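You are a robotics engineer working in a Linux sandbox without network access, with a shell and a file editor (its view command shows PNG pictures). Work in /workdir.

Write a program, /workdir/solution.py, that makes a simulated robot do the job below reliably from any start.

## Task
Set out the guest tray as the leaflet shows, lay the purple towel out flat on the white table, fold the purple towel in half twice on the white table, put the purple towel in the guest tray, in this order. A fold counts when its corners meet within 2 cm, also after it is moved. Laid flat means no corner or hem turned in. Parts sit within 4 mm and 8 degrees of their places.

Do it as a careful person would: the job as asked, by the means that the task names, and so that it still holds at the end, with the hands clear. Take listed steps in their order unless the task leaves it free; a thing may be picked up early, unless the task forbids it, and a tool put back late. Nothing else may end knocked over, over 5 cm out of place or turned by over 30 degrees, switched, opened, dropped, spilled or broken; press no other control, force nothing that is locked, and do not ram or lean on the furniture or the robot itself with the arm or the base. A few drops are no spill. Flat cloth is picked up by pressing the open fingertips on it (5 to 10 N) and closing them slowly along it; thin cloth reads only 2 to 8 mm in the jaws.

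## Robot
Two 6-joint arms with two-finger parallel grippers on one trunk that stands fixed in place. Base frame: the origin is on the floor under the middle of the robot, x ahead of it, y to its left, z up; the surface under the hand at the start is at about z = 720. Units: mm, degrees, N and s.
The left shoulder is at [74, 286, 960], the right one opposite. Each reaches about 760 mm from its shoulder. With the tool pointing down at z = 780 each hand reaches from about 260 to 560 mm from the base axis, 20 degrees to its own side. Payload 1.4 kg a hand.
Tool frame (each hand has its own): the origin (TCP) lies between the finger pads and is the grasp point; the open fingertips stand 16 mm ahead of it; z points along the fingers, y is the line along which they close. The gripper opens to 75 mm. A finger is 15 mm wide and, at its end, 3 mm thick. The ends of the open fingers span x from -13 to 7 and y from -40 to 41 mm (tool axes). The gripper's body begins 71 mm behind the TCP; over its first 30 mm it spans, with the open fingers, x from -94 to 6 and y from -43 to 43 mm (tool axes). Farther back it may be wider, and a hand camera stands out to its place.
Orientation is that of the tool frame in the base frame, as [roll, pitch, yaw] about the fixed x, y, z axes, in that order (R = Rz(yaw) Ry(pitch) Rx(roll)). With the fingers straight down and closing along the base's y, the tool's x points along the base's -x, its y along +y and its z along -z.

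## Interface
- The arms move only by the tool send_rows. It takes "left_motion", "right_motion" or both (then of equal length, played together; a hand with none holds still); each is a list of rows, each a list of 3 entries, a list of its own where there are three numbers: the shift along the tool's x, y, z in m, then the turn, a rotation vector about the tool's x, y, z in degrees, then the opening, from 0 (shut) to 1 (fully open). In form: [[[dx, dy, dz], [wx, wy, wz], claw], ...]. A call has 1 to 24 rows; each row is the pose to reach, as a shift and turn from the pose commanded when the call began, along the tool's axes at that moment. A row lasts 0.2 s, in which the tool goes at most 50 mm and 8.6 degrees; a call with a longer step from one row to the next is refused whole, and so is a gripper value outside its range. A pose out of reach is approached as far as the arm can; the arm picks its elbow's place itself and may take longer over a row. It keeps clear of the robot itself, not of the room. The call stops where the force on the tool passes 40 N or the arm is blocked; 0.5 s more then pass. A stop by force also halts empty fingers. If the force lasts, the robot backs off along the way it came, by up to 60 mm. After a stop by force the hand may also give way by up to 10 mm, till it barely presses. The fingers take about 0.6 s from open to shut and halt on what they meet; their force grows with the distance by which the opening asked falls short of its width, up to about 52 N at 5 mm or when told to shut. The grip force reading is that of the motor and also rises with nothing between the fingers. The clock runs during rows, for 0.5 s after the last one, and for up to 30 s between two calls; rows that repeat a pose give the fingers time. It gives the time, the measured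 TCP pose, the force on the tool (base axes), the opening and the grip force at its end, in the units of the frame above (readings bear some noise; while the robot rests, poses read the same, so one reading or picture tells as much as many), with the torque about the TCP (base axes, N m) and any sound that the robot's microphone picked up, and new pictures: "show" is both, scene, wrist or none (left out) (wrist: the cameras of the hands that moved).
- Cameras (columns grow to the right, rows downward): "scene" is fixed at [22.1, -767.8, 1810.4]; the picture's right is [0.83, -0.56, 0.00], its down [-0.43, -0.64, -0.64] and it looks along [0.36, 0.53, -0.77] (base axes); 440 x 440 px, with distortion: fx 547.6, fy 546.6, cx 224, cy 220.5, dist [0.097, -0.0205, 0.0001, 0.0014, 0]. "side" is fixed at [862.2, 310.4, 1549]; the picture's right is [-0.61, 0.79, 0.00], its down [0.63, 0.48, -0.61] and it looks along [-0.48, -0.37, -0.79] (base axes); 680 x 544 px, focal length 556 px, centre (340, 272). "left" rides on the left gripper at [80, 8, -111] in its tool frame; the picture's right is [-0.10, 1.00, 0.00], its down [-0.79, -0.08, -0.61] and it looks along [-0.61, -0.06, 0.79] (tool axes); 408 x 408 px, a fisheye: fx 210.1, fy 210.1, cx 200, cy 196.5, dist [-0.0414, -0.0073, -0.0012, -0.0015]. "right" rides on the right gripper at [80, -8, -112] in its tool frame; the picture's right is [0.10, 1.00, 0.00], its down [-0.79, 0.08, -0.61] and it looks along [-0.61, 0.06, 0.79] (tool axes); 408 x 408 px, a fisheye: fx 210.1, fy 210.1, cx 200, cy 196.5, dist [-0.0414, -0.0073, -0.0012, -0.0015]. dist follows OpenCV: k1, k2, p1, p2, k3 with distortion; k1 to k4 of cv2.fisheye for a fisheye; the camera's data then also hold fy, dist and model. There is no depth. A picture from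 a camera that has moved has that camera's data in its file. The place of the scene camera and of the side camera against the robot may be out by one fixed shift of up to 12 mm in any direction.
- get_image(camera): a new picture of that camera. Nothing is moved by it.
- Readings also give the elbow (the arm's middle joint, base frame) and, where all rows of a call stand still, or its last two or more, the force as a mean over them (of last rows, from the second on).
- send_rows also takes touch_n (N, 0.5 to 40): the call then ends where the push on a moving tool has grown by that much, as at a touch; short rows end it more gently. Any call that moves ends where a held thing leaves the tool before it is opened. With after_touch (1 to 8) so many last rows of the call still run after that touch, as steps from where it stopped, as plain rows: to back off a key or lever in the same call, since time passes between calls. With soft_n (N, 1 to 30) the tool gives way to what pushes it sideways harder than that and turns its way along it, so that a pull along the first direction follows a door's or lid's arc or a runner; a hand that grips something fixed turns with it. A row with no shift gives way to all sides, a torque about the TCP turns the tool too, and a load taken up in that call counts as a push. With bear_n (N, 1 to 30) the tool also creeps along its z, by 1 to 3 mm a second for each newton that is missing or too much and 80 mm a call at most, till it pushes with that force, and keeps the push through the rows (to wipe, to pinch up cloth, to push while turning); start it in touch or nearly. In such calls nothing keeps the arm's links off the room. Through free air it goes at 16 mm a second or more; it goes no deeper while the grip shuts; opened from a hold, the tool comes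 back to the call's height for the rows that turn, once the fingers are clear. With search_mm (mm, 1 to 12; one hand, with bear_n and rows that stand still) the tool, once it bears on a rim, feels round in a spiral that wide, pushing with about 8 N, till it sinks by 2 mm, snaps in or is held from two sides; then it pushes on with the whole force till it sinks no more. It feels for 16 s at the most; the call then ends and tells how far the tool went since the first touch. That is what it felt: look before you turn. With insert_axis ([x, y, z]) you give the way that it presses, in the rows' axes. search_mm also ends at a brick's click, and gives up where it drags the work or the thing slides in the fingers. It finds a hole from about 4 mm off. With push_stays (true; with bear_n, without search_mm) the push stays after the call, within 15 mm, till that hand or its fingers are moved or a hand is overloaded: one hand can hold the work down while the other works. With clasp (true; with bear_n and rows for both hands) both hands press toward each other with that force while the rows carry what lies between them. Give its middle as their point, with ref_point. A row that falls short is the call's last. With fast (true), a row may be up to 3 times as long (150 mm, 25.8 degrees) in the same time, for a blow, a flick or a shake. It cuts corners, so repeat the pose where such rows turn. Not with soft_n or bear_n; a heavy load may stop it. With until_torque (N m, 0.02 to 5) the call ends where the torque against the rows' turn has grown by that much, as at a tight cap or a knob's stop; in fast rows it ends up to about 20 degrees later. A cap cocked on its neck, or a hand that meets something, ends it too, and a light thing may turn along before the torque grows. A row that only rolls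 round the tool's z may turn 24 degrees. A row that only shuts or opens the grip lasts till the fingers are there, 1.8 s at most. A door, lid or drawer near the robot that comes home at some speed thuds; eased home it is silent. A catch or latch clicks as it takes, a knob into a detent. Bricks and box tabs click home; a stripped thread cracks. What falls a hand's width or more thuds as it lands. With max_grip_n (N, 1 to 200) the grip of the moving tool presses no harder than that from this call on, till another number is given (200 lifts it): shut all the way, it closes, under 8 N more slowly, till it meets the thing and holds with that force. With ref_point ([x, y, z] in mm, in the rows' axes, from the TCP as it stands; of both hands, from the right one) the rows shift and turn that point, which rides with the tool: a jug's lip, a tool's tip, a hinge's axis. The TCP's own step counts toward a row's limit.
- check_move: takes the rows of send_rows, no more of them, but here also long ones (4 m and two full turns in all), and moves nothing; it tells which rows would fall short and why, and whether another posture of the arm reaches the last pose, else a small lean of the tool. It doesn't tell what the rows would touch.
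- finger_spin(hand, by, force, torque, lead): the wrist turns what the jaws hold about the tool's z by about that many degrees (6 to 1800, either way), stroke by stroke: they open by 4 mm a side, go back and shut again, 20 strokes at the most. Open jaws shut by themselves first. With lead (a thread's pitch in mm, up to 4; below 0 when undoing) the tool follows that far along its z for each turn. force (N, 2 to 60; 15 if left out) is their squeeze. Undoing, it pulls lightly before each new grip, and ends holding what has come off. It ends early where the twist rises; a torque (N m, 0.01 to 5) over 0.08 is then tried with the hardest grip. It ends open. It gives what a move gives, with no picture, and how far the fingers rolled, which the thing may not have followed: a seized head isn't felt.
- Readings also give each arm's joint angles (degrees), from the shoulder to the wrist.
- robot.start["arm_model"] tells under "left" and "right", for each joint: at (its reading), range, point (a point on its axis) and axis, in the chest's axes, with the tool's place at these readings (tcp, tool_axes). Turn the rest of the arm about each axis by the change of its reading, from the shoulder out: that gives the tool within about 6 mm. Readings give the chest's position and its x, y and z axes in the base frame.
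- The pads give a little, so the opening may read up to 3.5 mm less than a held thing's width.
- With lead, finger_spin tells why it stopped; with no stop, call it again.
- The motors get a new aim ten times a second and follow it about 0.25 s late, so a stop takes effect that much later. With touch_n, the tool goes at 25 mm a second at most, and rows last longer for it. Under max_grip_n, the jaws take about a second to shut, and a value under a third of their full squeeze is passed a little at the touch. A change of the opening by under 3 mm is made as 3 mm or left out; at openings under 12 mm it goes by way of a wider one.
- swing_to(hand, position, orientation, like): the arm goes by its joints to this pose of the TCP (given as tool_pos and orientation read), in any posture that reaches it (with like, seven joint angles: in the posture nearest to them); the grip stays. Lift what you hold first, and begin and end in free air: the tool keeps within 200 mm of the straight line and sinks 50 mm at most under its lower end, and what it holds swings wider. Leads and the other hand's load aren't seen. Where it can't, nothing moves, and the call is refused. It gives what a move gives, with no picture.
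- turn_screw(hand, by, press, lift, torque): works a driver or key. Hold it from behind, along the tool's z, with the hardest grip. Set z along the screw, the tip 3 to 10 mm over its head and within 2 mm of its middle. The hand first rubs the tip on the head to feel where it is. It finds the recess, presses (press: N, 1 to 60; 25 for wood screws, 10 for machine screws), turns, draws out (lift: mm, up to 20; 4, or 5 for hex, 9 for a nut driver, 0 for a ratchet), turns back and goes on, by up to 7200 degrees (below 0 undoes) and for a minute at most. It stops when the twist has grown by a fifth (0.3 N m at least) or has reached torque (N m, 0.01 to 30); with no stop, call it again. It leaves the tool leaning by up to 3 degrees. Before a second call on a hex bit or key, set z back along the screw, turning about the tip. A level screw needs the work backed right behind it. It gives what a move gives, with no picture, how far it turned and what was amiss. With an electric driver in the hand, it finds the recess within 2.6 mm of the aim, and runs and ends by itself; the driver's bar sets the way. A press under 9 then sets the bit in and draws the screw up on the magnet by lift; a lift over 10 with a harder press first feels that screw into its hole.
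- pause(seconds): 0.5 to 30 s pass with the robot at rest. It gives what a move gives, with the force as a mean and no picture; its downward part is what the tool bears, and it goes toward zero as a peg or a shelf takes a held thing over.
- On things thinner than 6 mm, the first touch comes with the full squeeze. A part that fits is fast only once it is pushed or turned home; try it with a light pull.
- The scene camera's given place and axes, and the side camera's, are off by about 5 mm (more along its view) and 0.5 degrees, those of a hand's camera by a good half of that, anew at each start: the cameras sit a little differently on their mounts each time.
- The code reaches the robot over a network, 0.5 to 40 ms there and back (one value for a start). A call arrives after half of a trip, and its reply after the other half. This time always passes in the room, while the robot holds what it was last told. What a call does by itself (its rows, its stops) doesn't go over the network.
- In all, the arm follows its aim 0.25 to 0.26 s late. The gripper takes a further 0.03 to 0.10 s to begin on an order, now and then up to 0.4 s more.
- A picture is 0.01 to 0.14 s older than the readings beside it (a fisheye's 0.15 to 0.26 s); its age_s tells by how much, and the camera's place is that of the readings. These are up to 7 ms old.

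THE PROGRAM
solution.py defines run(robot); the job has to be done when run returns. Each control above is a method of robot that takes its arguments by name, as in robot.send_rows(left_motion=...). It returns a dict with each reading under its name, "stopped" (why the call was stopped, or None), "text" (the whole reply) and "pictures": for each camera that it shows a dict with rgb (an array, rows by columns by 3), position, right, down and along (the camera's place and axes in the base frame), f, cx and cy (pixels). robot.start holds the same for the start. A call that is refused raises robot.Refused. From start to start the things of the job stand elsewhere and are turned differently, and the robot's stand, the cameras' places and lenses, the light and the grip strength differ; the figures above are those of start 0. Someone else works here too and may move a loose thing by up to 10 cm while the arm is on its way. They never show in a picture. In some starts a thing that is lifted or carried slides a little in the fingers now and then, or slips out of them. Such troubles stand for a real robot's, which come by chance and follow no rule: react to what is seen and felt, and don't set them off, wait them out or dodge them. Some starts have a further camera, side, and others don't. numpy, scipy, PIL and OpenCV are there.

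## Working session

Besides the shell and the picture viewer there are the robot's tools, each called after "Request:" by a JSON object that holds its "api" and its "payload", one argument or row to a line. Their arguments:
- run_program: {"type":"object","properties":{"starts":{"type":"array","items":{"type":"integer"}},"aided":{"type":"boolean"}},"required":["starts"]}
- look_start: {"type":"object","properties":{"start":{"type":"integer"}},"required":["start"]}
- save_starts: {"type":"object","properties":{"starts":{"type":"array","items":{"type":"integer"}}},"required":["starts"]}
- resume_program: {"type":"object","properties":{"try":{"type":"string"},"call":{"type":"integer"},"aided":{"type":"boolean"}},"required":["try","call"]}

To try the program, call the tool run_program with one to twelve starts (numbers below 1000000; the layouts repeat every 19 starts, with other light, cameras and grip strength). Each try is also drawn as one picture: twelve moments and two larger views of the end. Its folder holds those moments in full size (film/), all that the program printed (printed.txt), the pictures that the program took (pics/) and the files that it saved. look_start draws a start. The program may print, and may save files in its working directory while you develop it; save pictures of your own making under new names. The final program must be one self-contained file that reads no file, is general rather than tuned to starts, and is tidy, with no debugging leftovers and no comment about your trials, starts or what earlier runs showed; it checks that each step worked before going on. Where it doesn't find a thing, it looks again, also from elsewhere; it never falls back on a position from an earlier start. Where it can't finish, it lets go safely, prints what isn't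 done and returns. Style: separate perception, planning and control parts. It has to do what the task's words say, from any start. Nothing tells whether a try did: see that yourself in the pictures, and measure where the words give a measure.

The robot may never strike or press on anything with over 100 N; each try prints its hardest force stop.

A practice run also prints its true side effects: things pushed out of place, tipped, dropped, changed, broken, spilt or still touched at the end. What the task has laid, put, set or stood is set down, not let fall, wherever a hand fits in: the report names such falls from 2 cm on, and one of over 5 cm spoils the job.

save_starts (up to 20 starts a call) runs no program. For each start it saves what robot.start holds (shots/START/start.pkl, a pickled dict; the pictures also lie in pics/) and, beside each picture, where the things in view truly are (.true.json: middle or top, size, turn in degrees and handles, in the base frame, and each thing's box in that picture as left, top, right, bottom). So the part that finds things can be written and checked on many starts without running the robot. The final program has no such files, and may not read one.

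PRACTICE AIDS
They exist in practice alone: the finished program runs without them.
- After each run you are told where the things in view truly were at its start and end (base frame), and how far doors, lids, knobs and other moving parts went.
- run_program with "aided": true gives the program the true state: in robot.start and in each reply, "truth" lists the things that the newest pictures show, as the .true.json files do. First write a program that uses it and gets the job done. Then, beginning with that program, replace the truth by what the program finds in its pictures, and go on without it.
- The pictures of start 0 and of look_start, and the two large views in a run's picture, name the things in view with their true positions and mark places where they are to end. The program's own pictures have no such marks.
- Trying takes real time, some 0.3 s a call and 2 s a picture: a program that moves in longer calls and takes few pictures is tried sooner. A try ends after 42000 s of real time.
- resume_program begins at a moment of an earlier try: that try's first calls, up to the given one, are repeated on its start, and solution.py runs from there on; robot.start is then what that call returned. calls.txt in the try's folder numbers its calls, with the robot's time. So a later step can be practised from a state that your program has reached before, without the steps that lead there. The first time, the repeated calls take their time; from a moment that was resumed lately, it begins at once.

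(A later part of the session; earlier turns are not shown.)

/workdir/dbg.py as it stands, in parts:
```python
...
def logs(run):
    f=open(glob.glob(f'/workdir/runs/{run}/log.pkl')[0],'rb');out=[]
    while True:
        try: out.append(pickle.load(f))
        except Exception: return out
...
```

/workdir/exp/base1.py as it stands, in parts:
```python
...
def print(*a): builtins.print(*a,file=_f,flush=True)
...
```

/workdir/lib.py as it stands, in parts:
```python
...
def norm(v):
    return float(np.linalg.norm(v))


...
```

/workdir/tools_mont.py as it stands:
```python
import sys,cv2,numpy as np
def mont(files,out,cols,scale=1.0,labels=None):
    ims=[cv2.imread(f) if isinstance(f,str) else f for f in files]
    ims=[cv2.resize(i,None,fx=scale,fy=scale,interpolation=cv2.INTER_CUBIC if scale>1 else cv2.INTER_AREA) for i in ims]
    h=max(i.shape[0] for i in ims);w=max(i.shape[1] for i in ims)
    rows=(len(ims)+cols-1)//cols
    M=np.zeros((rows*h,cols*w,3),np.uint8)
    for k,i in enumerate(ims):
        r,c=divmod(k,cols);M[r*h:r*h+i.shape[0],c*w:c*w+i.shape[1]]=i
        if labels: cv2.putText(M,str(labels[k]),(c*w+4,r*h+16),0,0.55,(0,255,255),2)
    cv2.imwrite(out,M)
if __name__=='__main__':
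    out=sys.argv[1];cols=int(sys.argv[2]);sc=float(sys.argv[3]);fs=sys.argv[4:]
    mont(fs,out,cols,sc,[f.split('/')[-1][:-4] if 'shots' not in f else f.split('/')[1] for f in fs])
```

Request:
{"api": "run_program", "payload": {
  "starts": [2,3,7,9,16,0,5,15,1,12,17,18],
  "aided": true
}}

```text
start 2: the program ran to its end; ended at 248 s after 168 calls; force stops 0; side effects: none; picture: runs/023_start2/film.png
truly, at the start (base frame, mm): small shampoo bottle middle [415.0, -435.0, 770.0], turned -83.0 degrees; small conditioner bottle middle [488.0, -356.0, 770.0], turned -94.0 degrees; small body wash bottle middle [480.0, -435.0, 770.0], turned -97.0 degrees; small lotion bottle middle [415.0, -365.0, 770.0], turned -97.0 degrees; china soap dish middle [325.0, -373.0, 736.0], turned -88.0 degrees; guest soap middle [240.0, -445.0, 739.0], turned -92.0 degrees; cotton pad jar middle [354.0, -460.0, 756.0], turned -68.0 degrees; wooden jar lid middle [228.0, -370.0, 737.0], turned -88.0 degrees; purple towel middle [569.0, 234.0, 733.0], its own corners [[618.0, 57.0, 727.0], [711.0, 312.0, 723.0], [489.0, 411.0, 725.0], [426.0, 160.0, 723.0]], 54% lying open; white table top [565.0, -310.0, 720.0], turned -90.0 degrees; guest tray top [355.0, -105.0, 734.0], turned -90.0 degrees; bamboo guest tray middle [355.0, -162.0, 741.0], turned -90.0 degrees; green work board middle [345.0, -240.0, 724.0], turned -90.0 degrees
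truly, at the end (base frame, mm): small shampoo bottle middle [415.0, -435.0, 770.0], turned -83.0 degrees; small conditioner bottle middle [488.0, -356.0, 770.0], turned -94.0 degrees; small body wash bottle middle [480.0, -435.0, 770.0], turned -97.0 degrees; small lotion bottle middle [415.0, -365.0, 770.0], turned -97.0 degrees; china soap dish middle [325.0, -373.0, 736.0], turned -88.0 degrees; guest soap middle [240.0, -445.0, 739.0], turned -92.0 degrees; cotton pad jar middle [354.0, -460.0, 756.0], turned -68.0 degrees; wooden jar lid middle [228.0, -370.0, 737.0], turned -88.0 degrees; purple towel middle [445.0, 146.0, 744.0], its own corners [[432.0, 245.0, 723.0], [489.0, 243.0, 764.0], [481.0, 231.0, 722.0], [476.0, 241.0, 723.0]], 19% lying open; white table top [565.0, -310.0, 720.0], turned -90.0 degrees; guest tray top [355.0, -105.0, 734.0], turned -90.0 degrees; bamboo guest tray middle [355.0, -162.0, 741.0], turned -90.0 degrees; green work board middle [345.0, -240.0, 724.0], turned -90.0 degrees

start 3: the program ran to its end; ended at 198 s after 150 calls; force stops 0; side effects: none; picture: runs/023_start3/film.png
truly, at the start (base frame, mm): small shampoo bottle middle [415.0, -535.0, 770.0], turned -83.0 degrees; small conditioner bottle middle [472.0, -473.0, 770.0], turned -117.0 degrees; small body wash bottle middle [494.0, -548.0, 770.0], turned 58.0 degrees; small lotion bottle middle [415.0, -465.0, 770.0], turned -97.0 degrees; china soap dish middle [325.0, -473.0, 736.0], turned -88.0 degrees; guest soap middle [240.0, -545.0, 739.0], turned -92.0 degrees; cotton pad jar middle [308.0, -548.0, 756.0], turned 90.0 degrees; wooden jar lid middle [228.0, -470.0, 737.0], turned -88.0 degrees; purple towel middle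 [564.0, 101.0, 733.0], its own corners [[630.0, -70.0, 727.0], [698.0, 193.0, 723.0], [467.0, 269.0, 725.0], [429.0, 14.0, 723.0]], 54% lying open; white table top [565.0, -410.0, 720.0], turned -90.0 degrees; guest tray top [355.0, -205.0, 734.0], turned -90.0 degrees; bamboo guest tray middle [355.0, -262.0, 741.0], turned -90.0 degrees; green work board middle [345.0, -340.0, 724.0], turned -90.0 degrees
truly, at the end (base frame, mm): small shampoo bottle middle [415.0, -535.0, 770.0], turned -83.0 degrees; small conditioner bottle middle [472.0, -473.0, 770.0], turned -117.0 degrees; small body wash bottle middle [494.0, -548.0, 770.0], turned 58.0 degrees; small lotion bottle middle [415.0, -465.0, 770.0], turned -97.0 degrees; china soap dish middle [325.0, -473.0, 736.0], turned -88.0 degrees; guest soap middle [240.0, -545.0, 739.0], turned -92.0 degrees; cotton pad jar middle [308.0, -548.0, 756.0], turned 90.0 degrees; wooden jar lid middle [228.0, -470.0, 737.0], turned -88.0 degrees; purple towel middle [410.0, 105.0, 736.0], its own corners [[466.0, 219.0, 724.0], [470.0, 156.0, 753.0], [490.0, 160.0, 738.0], [454.0, 231.0, 739.0]], 27% lying open; white table top [565.0, -410.0, 720.0], turned -90.0 degrees; guest tray top [355.0, -205.0, 734.0], turned -90.0 degrees; bamboo guest tray middle [355.0, -262.0, 741.0], turned -90.0 degrees; green work board middle [345.0, -340.0, 724.0], turned -90.0 degrees
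failed, see out.txt

start 7: the program ran to its end; ended at 332 s after 225 calls; force stops 0; side effects: none; picture: runs/023_start7/film.png
truly, at the start (base frame, mm): small shampoo bottle middle [402.0, -365.0, 770.0], turned -173.0 degrees; small conditioner bottle middle [480.0, -265.0, 770.0], turned -84.0 degrees; small body wash bottle middle [480.0, -335.0, 770.0], turned -97.0 degrees; small lotion bottle middle [415.0, -265.0, 770.0], turned -97.0 degrees; china soap dish middle [325.0, -273.0, 736.0], turned -88.0 degrees; guest soap middle [240.0, -345.0, 739.0], turned -92.0 degrees; cotton pad jar middle [337.0, -353.0, 756.0], turned -90.0 degrees; wooden jar lid middle [228.0, -270.0, 737.0], turned -88.0 degrees; purple towel middle [464.0, 329.0, 733.0], its own corners [[498.0, 149.0, 727.0], [612.0, 396.0, 723.0], [398.0, 512.0, 725.0], [316.0, 268.0, 723.0]], 54% lying open; white table top [565.0, -210.0, 720.0], turned -90.0 degrees; guest tray top [355.0, -5.0, 734.0], turned -90.0 degrees; bamboo guest tray middle [355.0, -62.0, 741.0], turned -90.0 degrees; green work board middle [345.0, -140.0, 724.0], turned -90.0 degrees
truly, at the end (base frame, mm): small shampoo bottle middle [402.0, -365.0, 770.0], turned -173.0 degrees; small conditioner bottle middle [480.0, -265.0, 770.0], turned -84.0 degrees; small body wash bottle middle [480.0, -335.0, 770.0], turned -97.0 degrees; small lotion bottle middle [415.0, -265.0, 770.0], turned -97.0 degrees; china soap dish middle [325.0, -273.0, 736.0], turned -88.0 degrees; guest soap middle [240.0, -345.0, 739.0], turned -92.0 degrees; cotton pad jar middle [337.0, -353.0, 756.0], turned -90.0 degrees; wooden jar lid middle [228.0, -270.0, 737.0], turned -88.0 degrees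; purple towel middle [410.0, 310.0, 739.0], its own corners [[519.0, 360.0, 727.0], [490.0, 358.0, 758.0], [514.0, 334.0, 739.0], [521.0, 346.0, 730.0]], 24% lying open; white table top [565.0, -210.0, 720.0], turned -90.0 degrees; guest tray top [355.0, -5.0, 734.0], turned -90.0 degrees; bamboo guest tray middle [355.0, -62.0, 741.0], turned -90.0 degrees

start 9: the program ran to its end; ended at 237 s after 165 calls; force stops 0; side effects: none; picture: runs/023_start9/film.png
truly, at the start (base frame, mm): small shampoo bottle middle [515.0, -335.0, 770.0], turned -83.0 degrees; small conditioner bottle middle [580.0, -265.0, 770.0], turned -84.0 degrees; small body wash bottle middle [580.0, -335.0, 770.0], turned -97.0 degrees; small lotion bottle middle [515.0, -265.0, 770.0], turned -97.0 degrees; china soap dish middle [425.0, -273.0, 736.0], turned -88.0 degrees; guest soap middle [367.0, -366.0, 739.0], turned 102.0 degrees; cotton pad jar middle [437.0, -353.0, 756.0], turned -90.0 degrees; wooden jar lid middle [328.0, -270.0, 737.0], turned -88.0 degrees; purple towel middle [586.0, 359.0, 733.0], its own corners [[662.0, 192.0, 727.0], [714.0, 458.0, 723.0], [479.0, 522.0, 725.0], [456.0, 265.0, 723.0]], 54% lying open; guest tray top [455.0, -5.0, 734.0], turned -90.0 degrees; bamboo guest tray middle [455.0, -62.0, 741.0], turned -90.0 degrees; green work board middle [445.0, -140.0, 724.0], turned -90.0 degrees
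truly, at the end (base frame, mm): small shampoo bottle middle [515.0, -335.0, 770.0], turned -83.0 degrees; small conditioner bottle middle [580.0, -265.0, 770.0], turned -84.0 degrees; small body wash bottle middle [580.0, -335.0, 770.0], turned -97.0 degrees; small lotion bottle middle [515.0, -265.0, 770.0], turned -97.0 degrees; china soap dish middle [425.0, -273.0, 736.0], turned -88.0 degrees; guest soap middle [367.0, -366.0, 739.0], turned 102.0 degrees; cotton pad jar middle [437.0, -353.0, 756.0], turned -90.0 degrees; wooden jar lid middle [328.0, -270.0, 737.0], turned -88.0 degrees; purple towel middle [444.0, 282.0, 742.0], its own corners [[493.0, 316.0, 724.0], [474.0, 370.0, 725.0], [490.0, 364.0, 723.0], [488.0, 320.0, 723.0]], 21% lying open; white table top [665.0, -210.0, 720.0], turned -90.0 degrees; guest tray top [455.0, -5.0, 734.0], turned -90.0 degrees; bamboo guest tray middle [455.0, -62.0, 741.0], turned -90.0 degrees

start 16: the program ran to its end; ended at 264 s after 185 calls; force stops 0; side effects: none; picture: runs/023_start16/film.png
truly, at the start (base frame, mm): small shampoo bottle middle [415.0, -335.0, 770.0], turned -83.0 degrees; small conditioner bottle middle [494.0, -282.0, 770.0], turned -4.0 degrees; small body wash bottle middle [480.0, -335.0, 770.0], turned -97.0 degrees; small lotion bottle middle [415.0, -265.0, 770.0], turned -97.0 degrees; china soap dish middle [325.0, -273.0, 736.0], turned -88.0 degrees; guest soap middle [240.0, -345.0, 739.0], turned -92.0 degrees; cotton pad jar middle [337.0, -353.0, 756.0], turned -90.0 degrees; wooden jar lid middle [228.0, -270.0, 737.0], turned -88.0 degrees; purple towel middle [537.0, 313.0, 733.0], its own corners [[638.0, 160.0, 727.0], [647.0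, 431.0, 723.0], [405.0, 456.0, 725.0], [424.0, 199.0, 723.0]], 55% lying open; white table top [565.0, -210.0, 720.0], turned -90.0 degrees; guest tray top [355.0, -5.0, 734.0], turned -90.0 degrees; bamboo guest tray middle [355.0, -62.0, 741.0], turned -90.0 degrees; green work board middle [345.0, -140.0, 724.0], turned -90.0 degrees
truly, at the end (base frame, mm): small shampoo bottle middle [415.0, -335.0, 770.0], turned -83.0 degrees; small conditioner bottle middle [494.0, -282.0, 770.0], turned -4.0 degrees; small body wash bottle middle [480.0, -335.0, 770.0], turned -97.0 degrees; small lotion bottle middle [415.0, -265.0, 770.0], turned -97.0 degrees; china soap dish middle [325.0, -273.0, 736.0], turned -88.0 degrees; guest soap middle [240.0, -345.0, 739.0], turned -92.0 degrees; cotton pad jar middle [337.0, -353.0, 756.0], turned -90.0 degrees; wooden jar lid middle [228.0, -270.0, 737.0], turned -88.0 degrees; purple towel middle [415.0, 266.0, 731.0], its own corners [[443.0, 395.0, 725.0], [445.0, 369.0, 746.0], [464.0, 371.0, 737.0], [457.0, 376.0, 732.0]], 28% lying open; white table top [565.0, -210.0, 720.0], turned -90.0 degrees; guest tray top [355.0, -5.0, 734.0], turned -90.0 degrees; bamboo guest tray middle [355.0, -62.0, 741.0], turned -90.0 degrees

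start 0: the program ran to its end; ended at 262 s after 182 calls; force stops 0; side effects: none; picture: runs/023_start0/film.png
truly, at the start (base frame, mm): small shampoo bottle middle [465.0, -385.0, 770.0], turned -83.0 degrees; small conditioner bottle middle [530.0, -315.0, 770.0], turned -84.0 degrees; small body wash bottle middle [530.0, -385.0, 770.0], turned -97.0 degrees; small lotion bottle middle [465.0, -315.0, 770.0], turned -97.0 degrees; china soap dish middle [375.0, -323.0, 736.0], turned -88.0 degrees; guest soap middle [290.0, -395.0, 739.0], turned -92.0 degrees; cotton pad jar middle [387.0, -403.0, 756.0], turned -90.0 degrees; wooden jar lid middle [278.0, -320.0, 737.0], turned -88.0 degrees; purple towel middle [584.0, 277.0, 733.0], its own corners [[713.0, 147.0, 727.0], [669.0, 414.0, 723.0], [427.0, 391.0, 725.0], [495.0, 143.0, 723.0]], 53% lying open; white table top [615.0, -260.0, 720.0], turned -90.0 degrees; guest tray top [405.0, -55.0, 734.0], turned -90.0 degrees; green work board middle [395.0, -190.0, 724.0], turned -90.0 degrees; bamboo guest tray middle [405.0, -112.0, 741.0], turned -90.0 degrees; guest tray leaflet middle [755.0, -262.0, 853.0], turned -97.0 degrees
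truly, at the end (base frame, mm): small shampoo bottle middle [465.0, -385.0, 770.0], turned -83.0 degrees; small conditioner bottle middle [530.0, -315.0, 770.0], turned -84.0 degrees; small body wash bottle middle [530.0, -385.0, 770.0], turned -97.0 degrees; small lotion bottle middle [465.0, -315.0, 770.0], turned -97.0 degrees; china soap dish middle [375.0, -323.0, 736.0], turned -88.0 degrees; guest soap middle [290.0, -395.0, 739.0], turned -92.0 degrees; cotton pad jar middle [387.0, -403.0, 756.0], turned -90.0 degrees; wooden jar lid middle [278.0, -320.0, 737.0], turned -88.0 degrees; purple towel middle [429.0, 231.0, 738.0], its own corners [[501.0, 309.0, 723.0], [466.0, 310.0, 741.0], [506.0, 328.0, 735.0], [492.0, 318.0, 727.0]], 25% lying open; white table top [615.0, -260.0, 720.0], turned -90.0 degrees; guest tray top [405.0, -55.0, 734.0], turned -90.0 degrees; bamboo guest tray middle [405.0, -112.0, 741.0], turned -90.0 degrees

start 5: the program ran to its end; ended at 270 s after 192 calls; force stops 0; side effects: none; picture: runs/023_start5/film.png
truly, at the start (base frame, mm): small shampoo bottle middle [412.0, -472.0, 770.0], turned -106.0 degrees; small conditioner bottle middle [480.0, -415.0, 770.0], turned -84.0 degrees; small body wash bottle middle [480.0, -485.0, 770.0], turned -97.0 degrees; small lotion bottle middle [415.0, -415.0, 770.0], turned -97.0 degrees; china soap dish middle [325.0, -423.0, 736.0], turned -88.0 degrees; guest soap middle [240.0, -495.0, 739.0], turned -92.0 degrees; cotton pad jar middle [337.0, -503.0, 756.0], turned -90.0 degrees; wooden jar lid middle [228.0, -420.0, 737.0], turned -88.0 degrees; purple towel middle [529.0, 171.0, 733.0], its own corners [[549.0, -11.0, 727.0], [681.0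, 226.0, 723.0], [477.0, 358.0, 725.0], [376.0, 121.0, 723.0]], 54% lying open; white table top [565.0, -360.0, 720.0], turned -90.0 degrees; guest tray top [355.0, -155.0, 734.0], turned -90.0 degrees; green work board middle [345.0, -290.0, 724.0], turned -90.0 degrees; bamboo guest tray middle [355.0, -212.0, 741.0], turned -90.0 degrees; guest tray leaflet middle [673.0, -268.0, 853.0], turned -99.0 degrees
truly, at the end (base frame, mm): small shampoo bottle middle [412.0, -472.0, 770.0], turned -106.0 degrees; small conditioner bottle middle [480.0, -415.0, 770.0], turned -84.0 degrees; small body wash bottle middle [480.0, -485.0, 770.0], turned -97.0 degrees; small lotion bottle middle [415.0, -415.0, 770.0], turned -97.0 degrees; china soap dish middle [325.0, -423.0, 736.0], turned -88.0 degrees; guest soap middle [240.0, -495.0, 739.0], turned -92.0 degrees; cotton pad jar middle [337.0, -503.0, 756.0], turned -90.0 degrees; wooden jar lid middle [228.0, -420.0, 737.0], turned -88.0 degrees; purple towel middle [430.0, 163.0, 741.0], its own corners [[502.0, 174.0, 732.0], [467.0, 257.0, 731.0], [486.0, 248.0, 724.0], [479.0, 181.0, 722.0]], 21% lying open; white table top [565.0, -360.0, 720.0], turned -90.0 degrees; guest tray top [355.0, -155.0, 734.0], turned -90.0 degrees; green work board middle [345.0, -290.0, 724.0], turned -90.0 degrees; bamboo guest tray middle [355.0, -212.0, 741.0], turned -90.0 degrees

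start 15: the program ran to its end; ended at 281 s after 197 calls; force stops 0; side effects: none; picture: runs/023_start15/film.png
truly, at the start (base frame, mm): small shampoo bottle middle [465.0, -485.0, 770.0], turned -83.0 degrees; small conditioner bottle middle [536.0, -403.0, 770.0], turned 105.0 degrees; small body wash bottle middle [531.0, -505.0, 770.0], turned 138.0 degrees; small lotion bottle middle [448.0, -434.0, 770.0], turned -6.0 degrees; china soap dish middle [375.0, -423.0, 736.0], turned -88.0 degrees; guest soap middle [290.0, -495.0, 739.0], turned -92.0 degrees; cotton pad jar middle [387.0, -503.0, 756.0], turned -90.0 degrees; wooden jar lid middle [278.0, -420.0, 737.0], turned -88.0 degrees; purple towel middle [588.0, 177.0, 733.0], its own corners [[658.0, 8.0, 727.0], [719.0, 272.0, 723.0], [486.0, 343.0, 725.0], [455.0, 87.0, 723.0]], 54% lying open; white table top [615.0, -360.0, 720.0], turned -90.0 degrees; guest tray top [405.0, -155.0, 734.0], turned -90.0 degrees; bamboo guest tray middle [405.0, -212.0, 741.0], turned -90.0 degrees; green work board middle [395.0, -290.0, 724.0], turned -90.0 degrees
truly, at the end (base frame, mm): small shampoo bottle middle [465.0, -485.0, 770.0], turned -83.0 degrees; small conditioner bottle middle [536.0, -403.0, 770.0], turned 105.0 degrees; small body wash bottle middle [531.0, -505.0, 770.0], turned 138.0 degrees; small lotion bottle middle [448.0, -434.0, 770.0], turned -6.0 degrees; china soap dish middle [375.0, -423.0, 736.0], turned -88.0 degrees; guest soap middle [290.0, -495.0, 739.0], turned -92.0 degrees; cotton pad jar middle [387.0, -503.0, 756.0], turned -90.0 degrees; wooden jar lid middle [278.0, -420.0, 737.0], turned -88.0 degrees; purple towel middle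 [449.0, 112.0, 739.0], its own corners [[493.0, 0.0, 725.0], [412.0, 28.0, 723.0], [459.0, 15.0, 723.0], [504.0, 16.0, 723.0]], 23% lying open; white table top [615.0, -360.0, 720.0], turned -90.0 degrees; guest tray top [405.0, -155.0, 734.0], turned -90.0 degrees; green work board middle [395.0, -290.0, 724.0], turned -90.0 degrees; bamboo guest tray middle [405.0, -212.0, 741.0], turned -90.0 degrees

start 1: the program ran to its end; ended at 270 s after 186 calls; force stops 0; side effects: none; picture: runs/023_start1/film.png
truly, at the start (base frame, mm): small shampoo bottle middle [420.0, -409.0, 770.0], turned 45.0 degrees; small conditioner bottle middle [495.0, -301.0, 770.0], turned 177.0 degrees; small body wash bottle middle [480.0, -385.0, 770.0], turned -97.0 degrees; small lotion bottle middle [396.0, -299.0, 770.0], turned -4.0 degrees; china soap dish middle [325.0, -323.0, 736.0], turned -88.0 degrees; guest soap middle [240.0, -395.0, 739.0], turned -92.0 degrees; cotton pad jar middle [337.0, -403.0, 756.0], turned -90.0 degrees; wooden jar lid middle [228.0, -320.0, 737.0], turned -88.0 degrees; purple towel middle [547.0, 276.0, 733.0], its own corners [[581.0, 96.0, 727.0], [695.0, 342.0, 723.0], [482.0, 459.0, 725.0], [399.0, 215.0, 723.0]], 54% lying open; white table top [565.0, -260.0, 720.0], turned -90.0 degrees; guest tray top [355.0, -55.0, 734.0], turned -90.0 degrees; bamboo guest tray middle [355.0, -112.0, 741.0], turned -90.0 degrees; green work board middle [345.0, -190.0, 724.0], turned -90.0 degrees; guest tray leaflet middle [648.0, -135.0, 853.0], turned -89.0 degrees
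truly, at the end (base frame, mm): small shampoo bottle middle [420.0, -409.0, 770.0], turned 45.0 degrees; small conditioner bottle middle [495.0, -301.0, 770.0], turned 177.0 degrees; small body wash bottle middle [480.0, -385.0, 770.0], turned -97.0 degrees; small lotion bottle middle [396.0, -299.0, 770.0], turned -4.0 degrees; china soap dish middle [325.0, -323.0, 736.0], turned -88.0 degrees; guest soap middle [240.0, -395.0, 739.0], turned -92.0 degrees; cotton pad jar middle [337.0, -403.0, 756.0], turned -90.0 degrees; wooden jar lid middle [228.0, -320.0, 737.0], turned -88.0 degrees; purple towel middle [433.0, 169.0, 741.0], its own corners [[501.0, 78.0, 723.0], [476.0, 120.0, 723.0], [494.0, 110.0, 723.0], [521.0, 107.0, 723.0]], 23% lying open; white table top [565.0, -260.0, 720.0], turned -90.0 degrees; guest tray top [355.0, -55.0, 734.0], turned -90.0 degrees; bamboo guest tray middle [355.0, -112.0, 741.0], turned -90.0 degrees

start 12: the program ran to its end; ended at 254 s after 179 calls; force stops 0; side effects: none; picture: runs/023_start12/film.png
truly, at the start (base frame, mm): small shampoo bottle middle [407.0, -429.0, 770.0], turned -24.0 degrees; small conditioner bottle middle [475.0, -351.0, 770.0], turned 54.0 degrees; small body wash bottle middle [480.0, -435.0, 770.0], turned -97.0 degrees; small lotion bottle middle [415.0, -365.0, 770.0], turned -97.0 degrees; china soap dish middle [325.0, -373.0, 736.0], turned -88.0 degrees; guest soap middle [240.0, -445.0, 739.0], turned -92.0 degrees; cotton pad jar middle [337.0, -453.0, 756.0], turned -90.0 degrees; wooden jar lid middle [228.0, -370.0, 737.0], turned -88.0 degrees; purple towel middle [529.0, 217.0, 733.0], its own corners [[585.0, 42.0, 727.0], [668.0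, 300.0, 723.0], [442.0, 391.0, 725.0], [389.0, 138.0, 723.0]], 54% lying open; white table top [565.0, -310.0, 720.0], turned -90.0 degrees; guest tray top [355.0, -105.0, 734.0], turned -90.0 degrees; bamboo guest tray middle [355.0, -162.0, 741.0], turned -90.0 degrees; green work board middle [345.0, -240.0, 724.0], turned -90.0 degrees
truly, at the end (base frame, mm): small shampoo bottle middle [407.0, -429.0, 770.0], turned -24.0 degrees; small conditioner bottle middle [475.0, -351.0, 770.0], turned 54.0 degrees; small body wash bottle middle [480.0, -435.0, 770.0], turned -97.0 degrees; small lotion bottle middle [415.0, -365.0, 770.0], turned -97.0 degrees; china soap dish middle [325.0, -373.0, 736.0], turned -88.0 degrees; guest soap middle [240.0, -445.0, 739.0], turned -92.0 degrees; cotton pad jar middle [337.0, -453.0, 756.0], turned -90.0 degrees; wooden jar lid middle [228.0, -370.0, 737.0], turned -88.0 degrees; purple towel middle [446.0, 139.0, 744.0], its own corners [[500.0, 39.0, 732.0], [473.0, 60.0, 723.0], [485.0, 65.0, 723.0], [513.0, 50.0, 723.0]], 20% lying open; white table top [565.0, -310.0, 720.0], turned -90.0 degrees; guest tray top [355.0, -105.0, 734.0], turned -90.0 degrees; bamboo guest tray middle [355.0, -162.0, 741.0], turned -90.0 degrees; green work board middle [345.0, -240.0, 724.0], turned -90.0 degrees

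start 17: the program ran to its end; ended at 243 s after 171 calls; force stops 0; side effects: none; picture: runs/023_start17/film.png
truly, at the start (base frame, mm): small shampoo bottle middle [415.0, -485.0, 770.0], turned -83.0 degrees; small conditioner bottle middle [480.0, -415.0, 770.0], turned -84.0 degrees; small body wash bottle middle [461.0, -468.0, 770.0], turned 93.0 degrees; small lotion bottle middle [415.0, -415.0, 770.0], turned -97.0 degrees; china soap dish middle [325.0, -423.0, 736.0], turned -88.0 degrees; guest soap middle [262.0, -506.0, 739.0], turned 169.0 degrees; cotton pad jar middle [337.0, -503.0, 756.0], turned -90.0 degrees; wooden jar lid middle [228.0, -420.0, 737.0], turned -88.0 degrees; purple towel middle [559.0, 180.0, 733.0], its own corners [[576.0, -3.0, 727.0], [712.0, 232.0, 723.0], [511.0, 368.0, 725.0], [406.0, 132.0, 723.0]], 54% lying open; white table top [565.0, -360.0, 720.0], turned -90.0 degrees; guest tray top [355.0, -155.0, 734.0], turned -90.0 degrees; green work board middle [345.0, -290.0, 724.0], turned -90.0 degrees; bamboo guest tray middle [355.0, -212.0, 741.0], turned -90.0 degrees; guest tray leaflet middle [698.0, -356.0, 853.0], turned -74.0 degrees
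truly, at the end (base frame, mm): small shampoo bottle middle [415.0, -485.0, 770.0], turned -83.0 degrees; small conditioner bottle middle [480.0, -415.0, 770.0], turned -84.0 degrees; small body wash bottle middle [461.0, -468.0, 770.0], turned 93.0 degrees; small lotion bottle middle [415.0, -415.0, 770.0], turned -97.0 degrees; china soap dish middle [325.0, -423.0, 736.0], turned -88.0 degrees; guest soap middle [262.0, -506.0, 739.0], turned 169.0 degrees; cotton pad jar middle [337.0, -503.0, 756.0], turned -90.0 degrees; wooden jar lid middle [228.0, -420.0, 737.0], turned -88.0 degrees; purple towel middle [431.0, 135.0, 738.0], its own corners [[506.0, 68.0, 734.0], [472.0, 127.0, 722.0], [492.0, 122.0, 723.0], [486.0, 92.0, 723.0]], 23% lying open; white table top [565.0, -360.0, 720.0], turned -90.0 degrees; guest tray top [355.0, -155.0, 734.0], turned -90.0 degrees; green work board middle [345.0, -290.0, 724.0], turned -90.0 degrees; bamboo guest tray middle [355.0, -212.0, 741.0], turned -90.0 degrees

start 18: the program ran to its end; ended at 306 s after 206 calls; force stops 0; side effects: none; picture: runs/023_start18/film.png
truly, at the start (base frame, mm): small shampoo bottle middle [428.0, -343.0, 770.0], turned 45.0 degrees; small conditioner bottle middle [480.0, -265.0, 770.0], turned -84.0 degrees; small body wash bottle middle [491.0, -368.0, 770.0], turned 47.0 degrees; small lotion bottle middle [415.0, -265.0, 770.0], turned -97.0 degrees; china soap dish middle [325.0, -273.0, 736.0], turned -88.0 degrees; guest soap middle [272.0, -354.0, 739.0], turned -6.0 degrees; cotton pad jar middle [337.0, -353.0, 756.0], turned -90.0 degrees; wooden jar lid middle [228.0, -270.0, 737.0], turned -88.0 degrees; purple towel middle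 [481.0, 336.0, 733.0], its own corners [[573.0, 177.0, 727.0], [598.0, 447.0, 723.0], [358.0, 486.0, 725.0], [362.0, 228.0, 723.0]], 53% lying open; white table top [565.0, -210.0, 720.0], turned -90.0 degrees; guest tray top [355.0, -5.0, 734.0], turned -90.0 degrees; bamboo guest tray middle [355.0, -62.0, 741.0], turned -90.0 degrees; green work board middle [345.0, -140.0, 724.0], turned -90.0 degrees; guest tray leaflet middle [646.0, -248.0, 853.0], turned -88.0 degrees
truly, at the end (base frame, mm): small shampoo bottle middle [428.0, -343.0, 770.0], turned 45.0 degrees; small conditioner bottle middle [480.0, -265.0, 770.0], turned -84.0 degrees; small body wash bottle middle [491.0, -368.0, 770.0], turned 47.0 degrees; small lotion bottle middle [415.0, -265.0, 770.0], turned -97.0 degrees; china soap dish middle [325.0, -273.0, 736.0], turned -88.0 degrees; guest soap middle [272.0, -354.0, 739.0], turned -6.0 degrees; cotton pad jar middle [337.0, -353.0, 756.0], turned -90.0 degrees; wooden jar lid middle [228.0, -270.0, 737.0], turned -88.0 degrees; purple towel middle [416.0, 282.0, 733.0], its own corners [[483.0, 198.0, 750.0], [495.0, 188.0, 723.0], [499.0, 193.0, 727.0], [505.0, 208.0, 736.0]], 26% lying open; white table top [565.0, -210.0, 720.0], turned -90.0 degrees; guest tray top [355.0, -5.0, 734.0], turned -90.0 degrees; bamboo guest tray middle [355.0, -62.0, 741.0], turned -90.0 degrees
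```

```bash
cd /workdir && cat > t45.py <<'EOF'
import sys,re,glob,numpy as np
def f(D): return str(np.round(D).astype(int).tolist()).replace(' ','').replace('],[','|').replace('[[','[').replace(']]',']')
rows=[];show=sys.argv[2].split(',') if len(sys.argv)>2 else ['FOLD2','AGAIN','END']
for fn in glob.glob(f'runs/{sys.argv[1]}_start*/out.txt'):
    o=[];M=False;W=[]
    for l in open(fn):
        if l.startswith('variant'): o+=[l[8:].split('yb')[0].replace(' ',''),fn.split('start')[1][:-8].rjust(2)];M=l.startswith('variant (1,')
        if 'CRASH' in l: o.append(l[-70:].strip())
        if ' pinched ' in l: W.append('/'.join(re.findall(r'\] (\S+) \|',l)))
        m=re.search(r'TOWEL (\w+) (\[\[.*?\]\])',l)
        if not m: continue
        C=np.array(eval(m[2]),float);top=re.search(r'top (\d+)',l)[1]
        if m[1]=='FOLD1':
            v=(C[1]-C[0])[:2];v/=np.linalg.norm(v);A=np.array([[v[1],-v[0],0],[v[0],v[1],0],[0,0,1]]).T
            o.append('w'+','.join(W)+' 1:'+f(np.array([C[2]-C[1],C[3]-C[0]])@A));W=[]
        elif m[1] in show:
            order=[0,3,2,1] if M else [1,2,3,0];D=C[order]-C[order[0]]
            D=np.c_[-D[:,0],-D[:,1],D[:,2]] if m[1]=='END' else np.c_[D[:,1]*(1 if M else -1),D[:,0],D[:,2]]
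            H=np.linalg.norm(D[:,None,:2]-D[None,:,:2],axis=2)
            o.append(('w'+','.join(W)+' ')*bool(W)+m[1][0]+f(D[1:])+f'={H.max():.0f}');W=[]
    rows.append(' '.join(o))
print('(u hemward, v outward, z) bottom to top');print(*sorted(rows),sep='\n')
EOF
python t45.py 023; echo; python t45.py 023 HELD,HUNG,DOWN,MISS | cut -c1-330
```

```text
(u hemward, v outward, z) bottom to top
(-1,'A') 15 w4.1/6.2 1:[5,-9,5|6,24,12] w8.1/9.8 F[5,-7,6|3,-2,11|3,-4,23]=9 w13.4,11.3,11.1 A[3,-6,6|2,1,10|-2,-3,23]=7 w12.3,14.1,16.0 A[6,35,0|-1,85,0|8,83,19]=85 w10.2,15.3,12.7 A[13,47,0|12,92,0|28,81,2]=93
(-1,'B')  1 w8.1/3.0 1:[-4,3,5|-6,8,12] w7.8/8.9 F[-4,4,4|-16,20,13|-6,5,23]=26 w13.3,13.7 A[-2,1,5|-17,20,9|7,-3,12]=33 w17.4 A[8,4,4|-3,22,8|26,-5,6]=40 w17.0 A[10,18,0|13,45,0|42,25,0]=49
(-1,'C') 12 w7.6/3.0 1:[5,-10,5|-5,17,12] w6.4/9.9 F[5,-7,5|0,-6,11|-1,-5,24]=9 w16.3 A[4,60,0|7,72,1|20,62,6]=72 w21.4 A[-15,46,0|-4,49,3|6,38,8]=49 w23.7 A[-5,12,0|10,40,0|21,27,9]=41
(-1,'D') 17 w6.7/3.1 1:[5,-1,5|2,19,12] w8.3/7.7 F[4,4,5|-7,9,13|-11,4,29]=15 w15.1 A[22,7,0|32,11,19|23,9,27]=34 w17.3 A[33,27,0|77,31,0|76,31,22]=83 w21.2 A[5,20,1|35,14,1|59,34,12]=68
(-1,'F') 18 w3.8/7.0 1:[-4,3,5|-2,6,13] w8.6/7.7 F[-5,6,4|-13,17,13|-10,5,26]=21 w11.8,11.5,11.2 A[-4,6,4|-16,15,13|-8,-2,27]=22 w12.8,7.7,8.0 A[-4,5,4|-17,13,13|-9,-5,26]=21 w8.6,9.0,8.6 A[-5,4,4|-20,10,13|-10,-12,27]=24
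(1,'A')  2 w4.4/2.9 1:[8,-12,5|5,3,14] w5.8/7.3 F[7,-1,8|-2,16,8|-17,-6,21]=27 w14.8 A[3,49,0|-8,54,-1|-12,93,29]=94 w18.8 A[-9,45,0|-17,51,-1|-2,70,34]=70 w19.7 A[-4,44,0|-14,49,-1|-2,57,41]=57
(1,'B')  3 w4.0/3.1 1:[10,-21,3|16,10,14] again line 1208, in survey <run_path>.Trouble: the towel isn't found
(1,'C')  7 w4.3/2.7 1:[5,-10,4|-2,-5,15] w0.0/8.6,0.0,0.0 F[-1,5,11|-6,-1,31|-13,-14,36]=22 w19.1 A[-18,18,4|-23,50,4|-23,37,28]=55 w8.2,7.4,8.2 A[-26,6,3|-38,7,5|-19,-7,46]=39 w7.4,12.9,11.7 A[-14,2,3|-26,-5,12|-2,-29,31]=34
(1,'D')  5 w6.1/2.6 1:[3,-11,7|11,6,14] w0.0/7.2,4.6,5.2 F[12,-6,7|12,-1,12|9,-27,29]=28 w16.5 A[11,-10,8|9,-1,12|10,-25,23]=27 w16.5 A[73,-13,1|74,-5,7|77,-30,15]=83 w19.7 A[7,-23,-10|74,-16,-8|83,-35,-1]=90
(1,'D')  9 w8.0/2.7 1:[0,-16,6|-1,5,10] w7.3/6.5 F[0,-3,7|-11,17,10|-15,-4,26]=23 w16.6 A[38,-11,-1|90,3,1|87,-11,7]=90 w19.9 A[19,-5,-3|86,-9,-2|75,-19,5]=86 w23.1 A[4,-5,-1|48,-3,-1|54,-19,1]=57
(1,'E') 16 w4.0/3.8 1:[3,-12,9|-3,13,12] w0.0/6.5,2.5,3.1 F[-5,-6,5|-11,3,12|-11,-17,26]=20 w14.8 A[-5,-2,6|-10,4,13|-13,-13,22]=18 w16.6 A[-18,9,5|-24,16,11|-24,-4,21]=29 w17.3 A[-19,14,7|-24,21,12|-26,2,21]=32
(1,'F')  0 w6.7/2.9 1:[6,-10,6|9,4,15] w6.7/4.9,7.2,7.0 F[10,-4,7|12,9,22|-6,-25,19]=38 w15.4 A[7,19,4|10,34,12|-15,4,19]=39 w16.5 A[11,9,3|20,26,11|-6,-5,18]=40 w17.1 A[9,-9,4|19,5,12|1,-35,18]=44

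(u hemward, v outward, z) bottom to top
(-1,'A') 15 w4.1/6.2 1:[5,-9,5|6,24,12] w8.1/9.8,13.4 M[5,-7,6|4,0,11|0,2,22]=10 w11.3 M[4,-7,6|3,-1,11|0,-4,22]=8 w11.1 M[3,-6,6|2,1,10|-2,-3,23]=7 w12.3 M[4,-5,4|3,5,9|0,3,20]=10 w14.1 M[4,-4,4|3,7,9|1,4,20]=11 w16.0 H[4,-5,5|1,4,9|-1,-1,16]=9 H[12,3,26|10,10,26|10,15,49]=18 D[7,41,0|5,54,2|7,51,25]=54 w10.2 M[6,35,0|3,84,0|14
(-1,'B')  1 w8.1/3.0 1:[-4,3,5|-6,8,12] w7.8/8.9,13.3 M[-4,4,4|-17,22,11|2,-2,18]=31 w13.7 H[-3,4,4|-15,22,12|-5,3,16]=27 H[-3,11,8|-11,25,1|-9,24,35]=27 D[-3,3,6|-14,21,7|-6,6,24]=25 w17.4 H[-3,0,5|-14,17,11|9,-6,11]=33 H[-1,5,12|-10,20,3|6,19,48]=22 D[8,4,4|-5,22,4|24,-1,24]=37 w17.0 H[8,4,3|-3,22,11|26,-2,11]=38 H[4,2,8|-7,17
(-1,'C') 12 w7.6/3.0 1:[5,-10,5|-5,17,12] w6.4/9.9,16.3 H[3,-8,6|-3,-8,12|-6,-7,21]=9 H[9,8,30|5,14,40|3,30,62]=30 D[13,22,0|9,28,0|10,27,18]=29 w21.4 H[-7,44,1|-7,53,3|2,50,15]=53 H[6,34,30|7,39,43|15,36,60]=40 D[-9,33,0|-10,36,6|-2,31,19]=37 w23.7 H[-10,35,0|2,44,0|13,35,12]=44 H[5,17,27|22,31,37|33,27,58]=43 D[-4,8,0|8,24,8|2
(-1,'D') 17 w6.7/3.1 1:[5,-1,5|2,19,12] w8.3/7.7,15.1 H[3,4,5|-8,8,12|-17,4,16]=20 H[14,6,11|15,7,30|10,4,46]=17 D[28,9,1|33,12,19|24,10,27]=35 w17.3 H[22,13,0|31,10,16|22,9,19]=33 H[2,9,9|11,9,24|9,7,42]=14 D[23,19,1|44,23,7|39,21,24]=50 w21.2 H[0,17,7|34,24,1|22,24,6]=42 H[-2,16,9|16,20,-16|18,23,6]=29 D[-1,17,8|12,18,-12|19,2
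(-1,'F') 18 w3.8/7.0 1:[-4,3,5|-2,6,13] w8.6/7.7,11.8 M[-5,6,4|-14,17,13|-8,3,26]=22 w11.5 M[-5,6,4|-16,17,13|-8,1,27]=23 w11.2 M[-4,6,4|-16,15,13|-8,-2,27]=22 w12.8 M[-4,6,4|-16,16,13|-7,-2,26]=23 w7.7 M[-5,6,4|-17,15,13|-8,-2,26]=23 w8.0 M[-4,5,4|-17,13,13|-9,-5,26]=21 w8.6 M[-5,6,4|-18,13,13|-11,-4,26]=22 w9.0 M[-4,5,4|-19,11
(1,'A')  2 w4.4/2.9 1:[8,-12,5|5,3,14] w5.8/7.3,14.8 H[7,0,8|-8,15,9|-29,-5,19]=36 H[6,13,13|-4,14,12|-17,19,48]=25 D[3,41,1|-9,43,0|-30,77,25]=83 w18.8 H[10,44,0|-1,48,-1|-12,76,22]=77 H[10,31,22|4,35,24|3,40,60]=40 D[-10,48,0|-18,54,-1|-23,71,28]=75 w19.7 H[-13,46,0|-23,47,0|-15,49,38]=52 H[-9,43,10|-19,45,12|-2,38,57]=49 D[-1
(1,'B')  3 w4.0/3.1 1:[10,-21,3|16,10,14] again line 1208, in survey <run_path>.Trouble: the towel isn't found
(1,'C')  7 w4.3/2.7 1:[5,-10,4|-2,-5,15] w0.0/8.6,0.0,0.0,19.1 H[-4,3,16|-16,-4,30|-15,-17,35]=23 H[-10,5,9|-27,39,75|-28,27,79]=47 D[-19,18,5|-36,56,27|-35,45,33]=67 w8.2 M[-24,10,1|-38,32,-2|-35,19,27]=50 w7.4 M[-25,8,1|-44,23,-2|-29,12,34]=50 w8.2 M[-26,6,3|-38,7,5|-19,-7,46]=39 w7.4 M[-23,6,3|-30,2,12|-13,-17,35]=30 w12.9 M[
(1,'D')  5 w6.1/2.6 1:[3,-11,7|11,6,14] w0.0/7.2,4.6,5.2,16.5 H[10,-8,6|10,-3,12|6,-20,21]=21 H[8,-9,-4|14,-1,8|20,-23,14]=30 D[13,-10,2|11,-1,7|14,-21,15]=25 w16.5 H[10,-12,7|9,-4,13|8,-25,21]=26 H[14,-13,-6|21,-4,6|26,-30,6]=40 D[21,-14,0|23,-6,5|27,-31,9]=41 w19.7 H[36,-17,1|38,-12,14|32,-32,21]=45 H[12,-9,-29|27,-3,-20|29,-2
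(1,'D')  9 w8.0/2.7 1:[0,-16,6|-1,5,10] w7.3/6.5,16.6 H[-1,-4,6|-10,10,7|-14,-9,20]=19 H[9,-3,9|13,6,33|13,-9,37]=16 D[20,-3,0|38,9,11|37,-6,16]=39 w19.9 H[3,-10,8|30,3,2|27,-5,12]=30 H[-3,-11,22|23,4,17|19,-5,25]=30 D[-2,-7,18|23,7,10|20,-1,19]=29 w23.1 H[2,-9,-4|46,-11,-6|37,-23,4]=47 H[0,-8,-4|35,0,-21|33,-18,-6]=38 D[0,-9,-3
(1,'E') 16 w4.0/3.8 1:[3,-12,9|-3,13,12] w0.0/6.5,2.5,3.1,14.8 H[-5,-7,6|-13,1,13|-13,-19,27]=23 H[12,1,28|29,4,39|54,7,60]=54 D[-5,-2,6|-11,4,13|-10,-14,22]=18 w16.6 H[-9,-1,7|-15,5,13|-18,-13,22]=22 H[10,7,28|21,19,46|25,7,52]=28 D[-20,7,5|-25,15,11|-22,-6,21]=29 w17.3 H[-19,10,6|-24,17,11|-27,-3,21]=29 H[25,3,34|32,12,50|37,-
(1,'F')  0 w6.7/2.9 1:[6,-10,6|9,4,15] w6.7/4.9,7.2,7.0,15.4 H[10,-4,8|11,9,24|-8,-23,19]=37 H[9,17,17|9,33,13|11,26,71]=34 D[2,17,2|8,30,14|-15,1,17]=37 w16.5 H[8,18,4|10,33,15|-16,5,18]=38 H[1,17,24|8,30,17|2,33,66]=33 D[9,9,4|18,26,13|-2,-7,18]=39 w17.1 H[11,9,7|15,26,19|-10,-3,18]=38 H[10,18,22|16,32,16|12,23,66]=36 D[9,-6,3
```

```bash
cd /workdir && cat > t46.py <<'EOF'
import sys,re
from dbg import *
# t46.py run tag[,tag..] cols scale starts [crop]: picture before the FIRST time of each tag in sequence
run,tags,cols,sc=sys.argv[1],sys.argv[2].split(','),int(sys.argv[3]),float(sys.argv[4]);ims=[];lab=[]
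r0,r1,c0,c1=map(int,sys.argv[6].split(',')) if len(sys.argv)>6 else (0,290,0,408)
for s in sys.argv[5].split(','):
    r=f'{run}_start{s}';log=logs(r);L=open(f'runs/{r}/out.txt').read().split('\n');at=0
    for tag in tags:
        m=[i for i,l in enumerate(L) if ' '+tag in l and i>=at]
        if not m: ims.append(np.zeros((r1-r0,c1-c0,3),np.uint8));lab.append('');continue
        at=m[0]+1;N=int(L[m[0]].split()[0][1:]);n=max(k for k in range(N+1) if log[k][2].get('pictures'))
        im=np.asarray(list(log[n][2]['pictures'].values())[0]['rgb'])[r0:r1,c0:c1,::-1]
        ims.append(np.ascontiguousarray((255*(im/255.)**.7).astype(np.uint8)));lab.append(f'{s} {tag}')
mont(ims,'tmp/a.png',cols,sc,lab)
EOF
python t46.py 023 FOLD2,HELD,HUNG,DOWN,AGAIN 5 0.9 12,15,1,17,9,16
```

```text
(no output)
```

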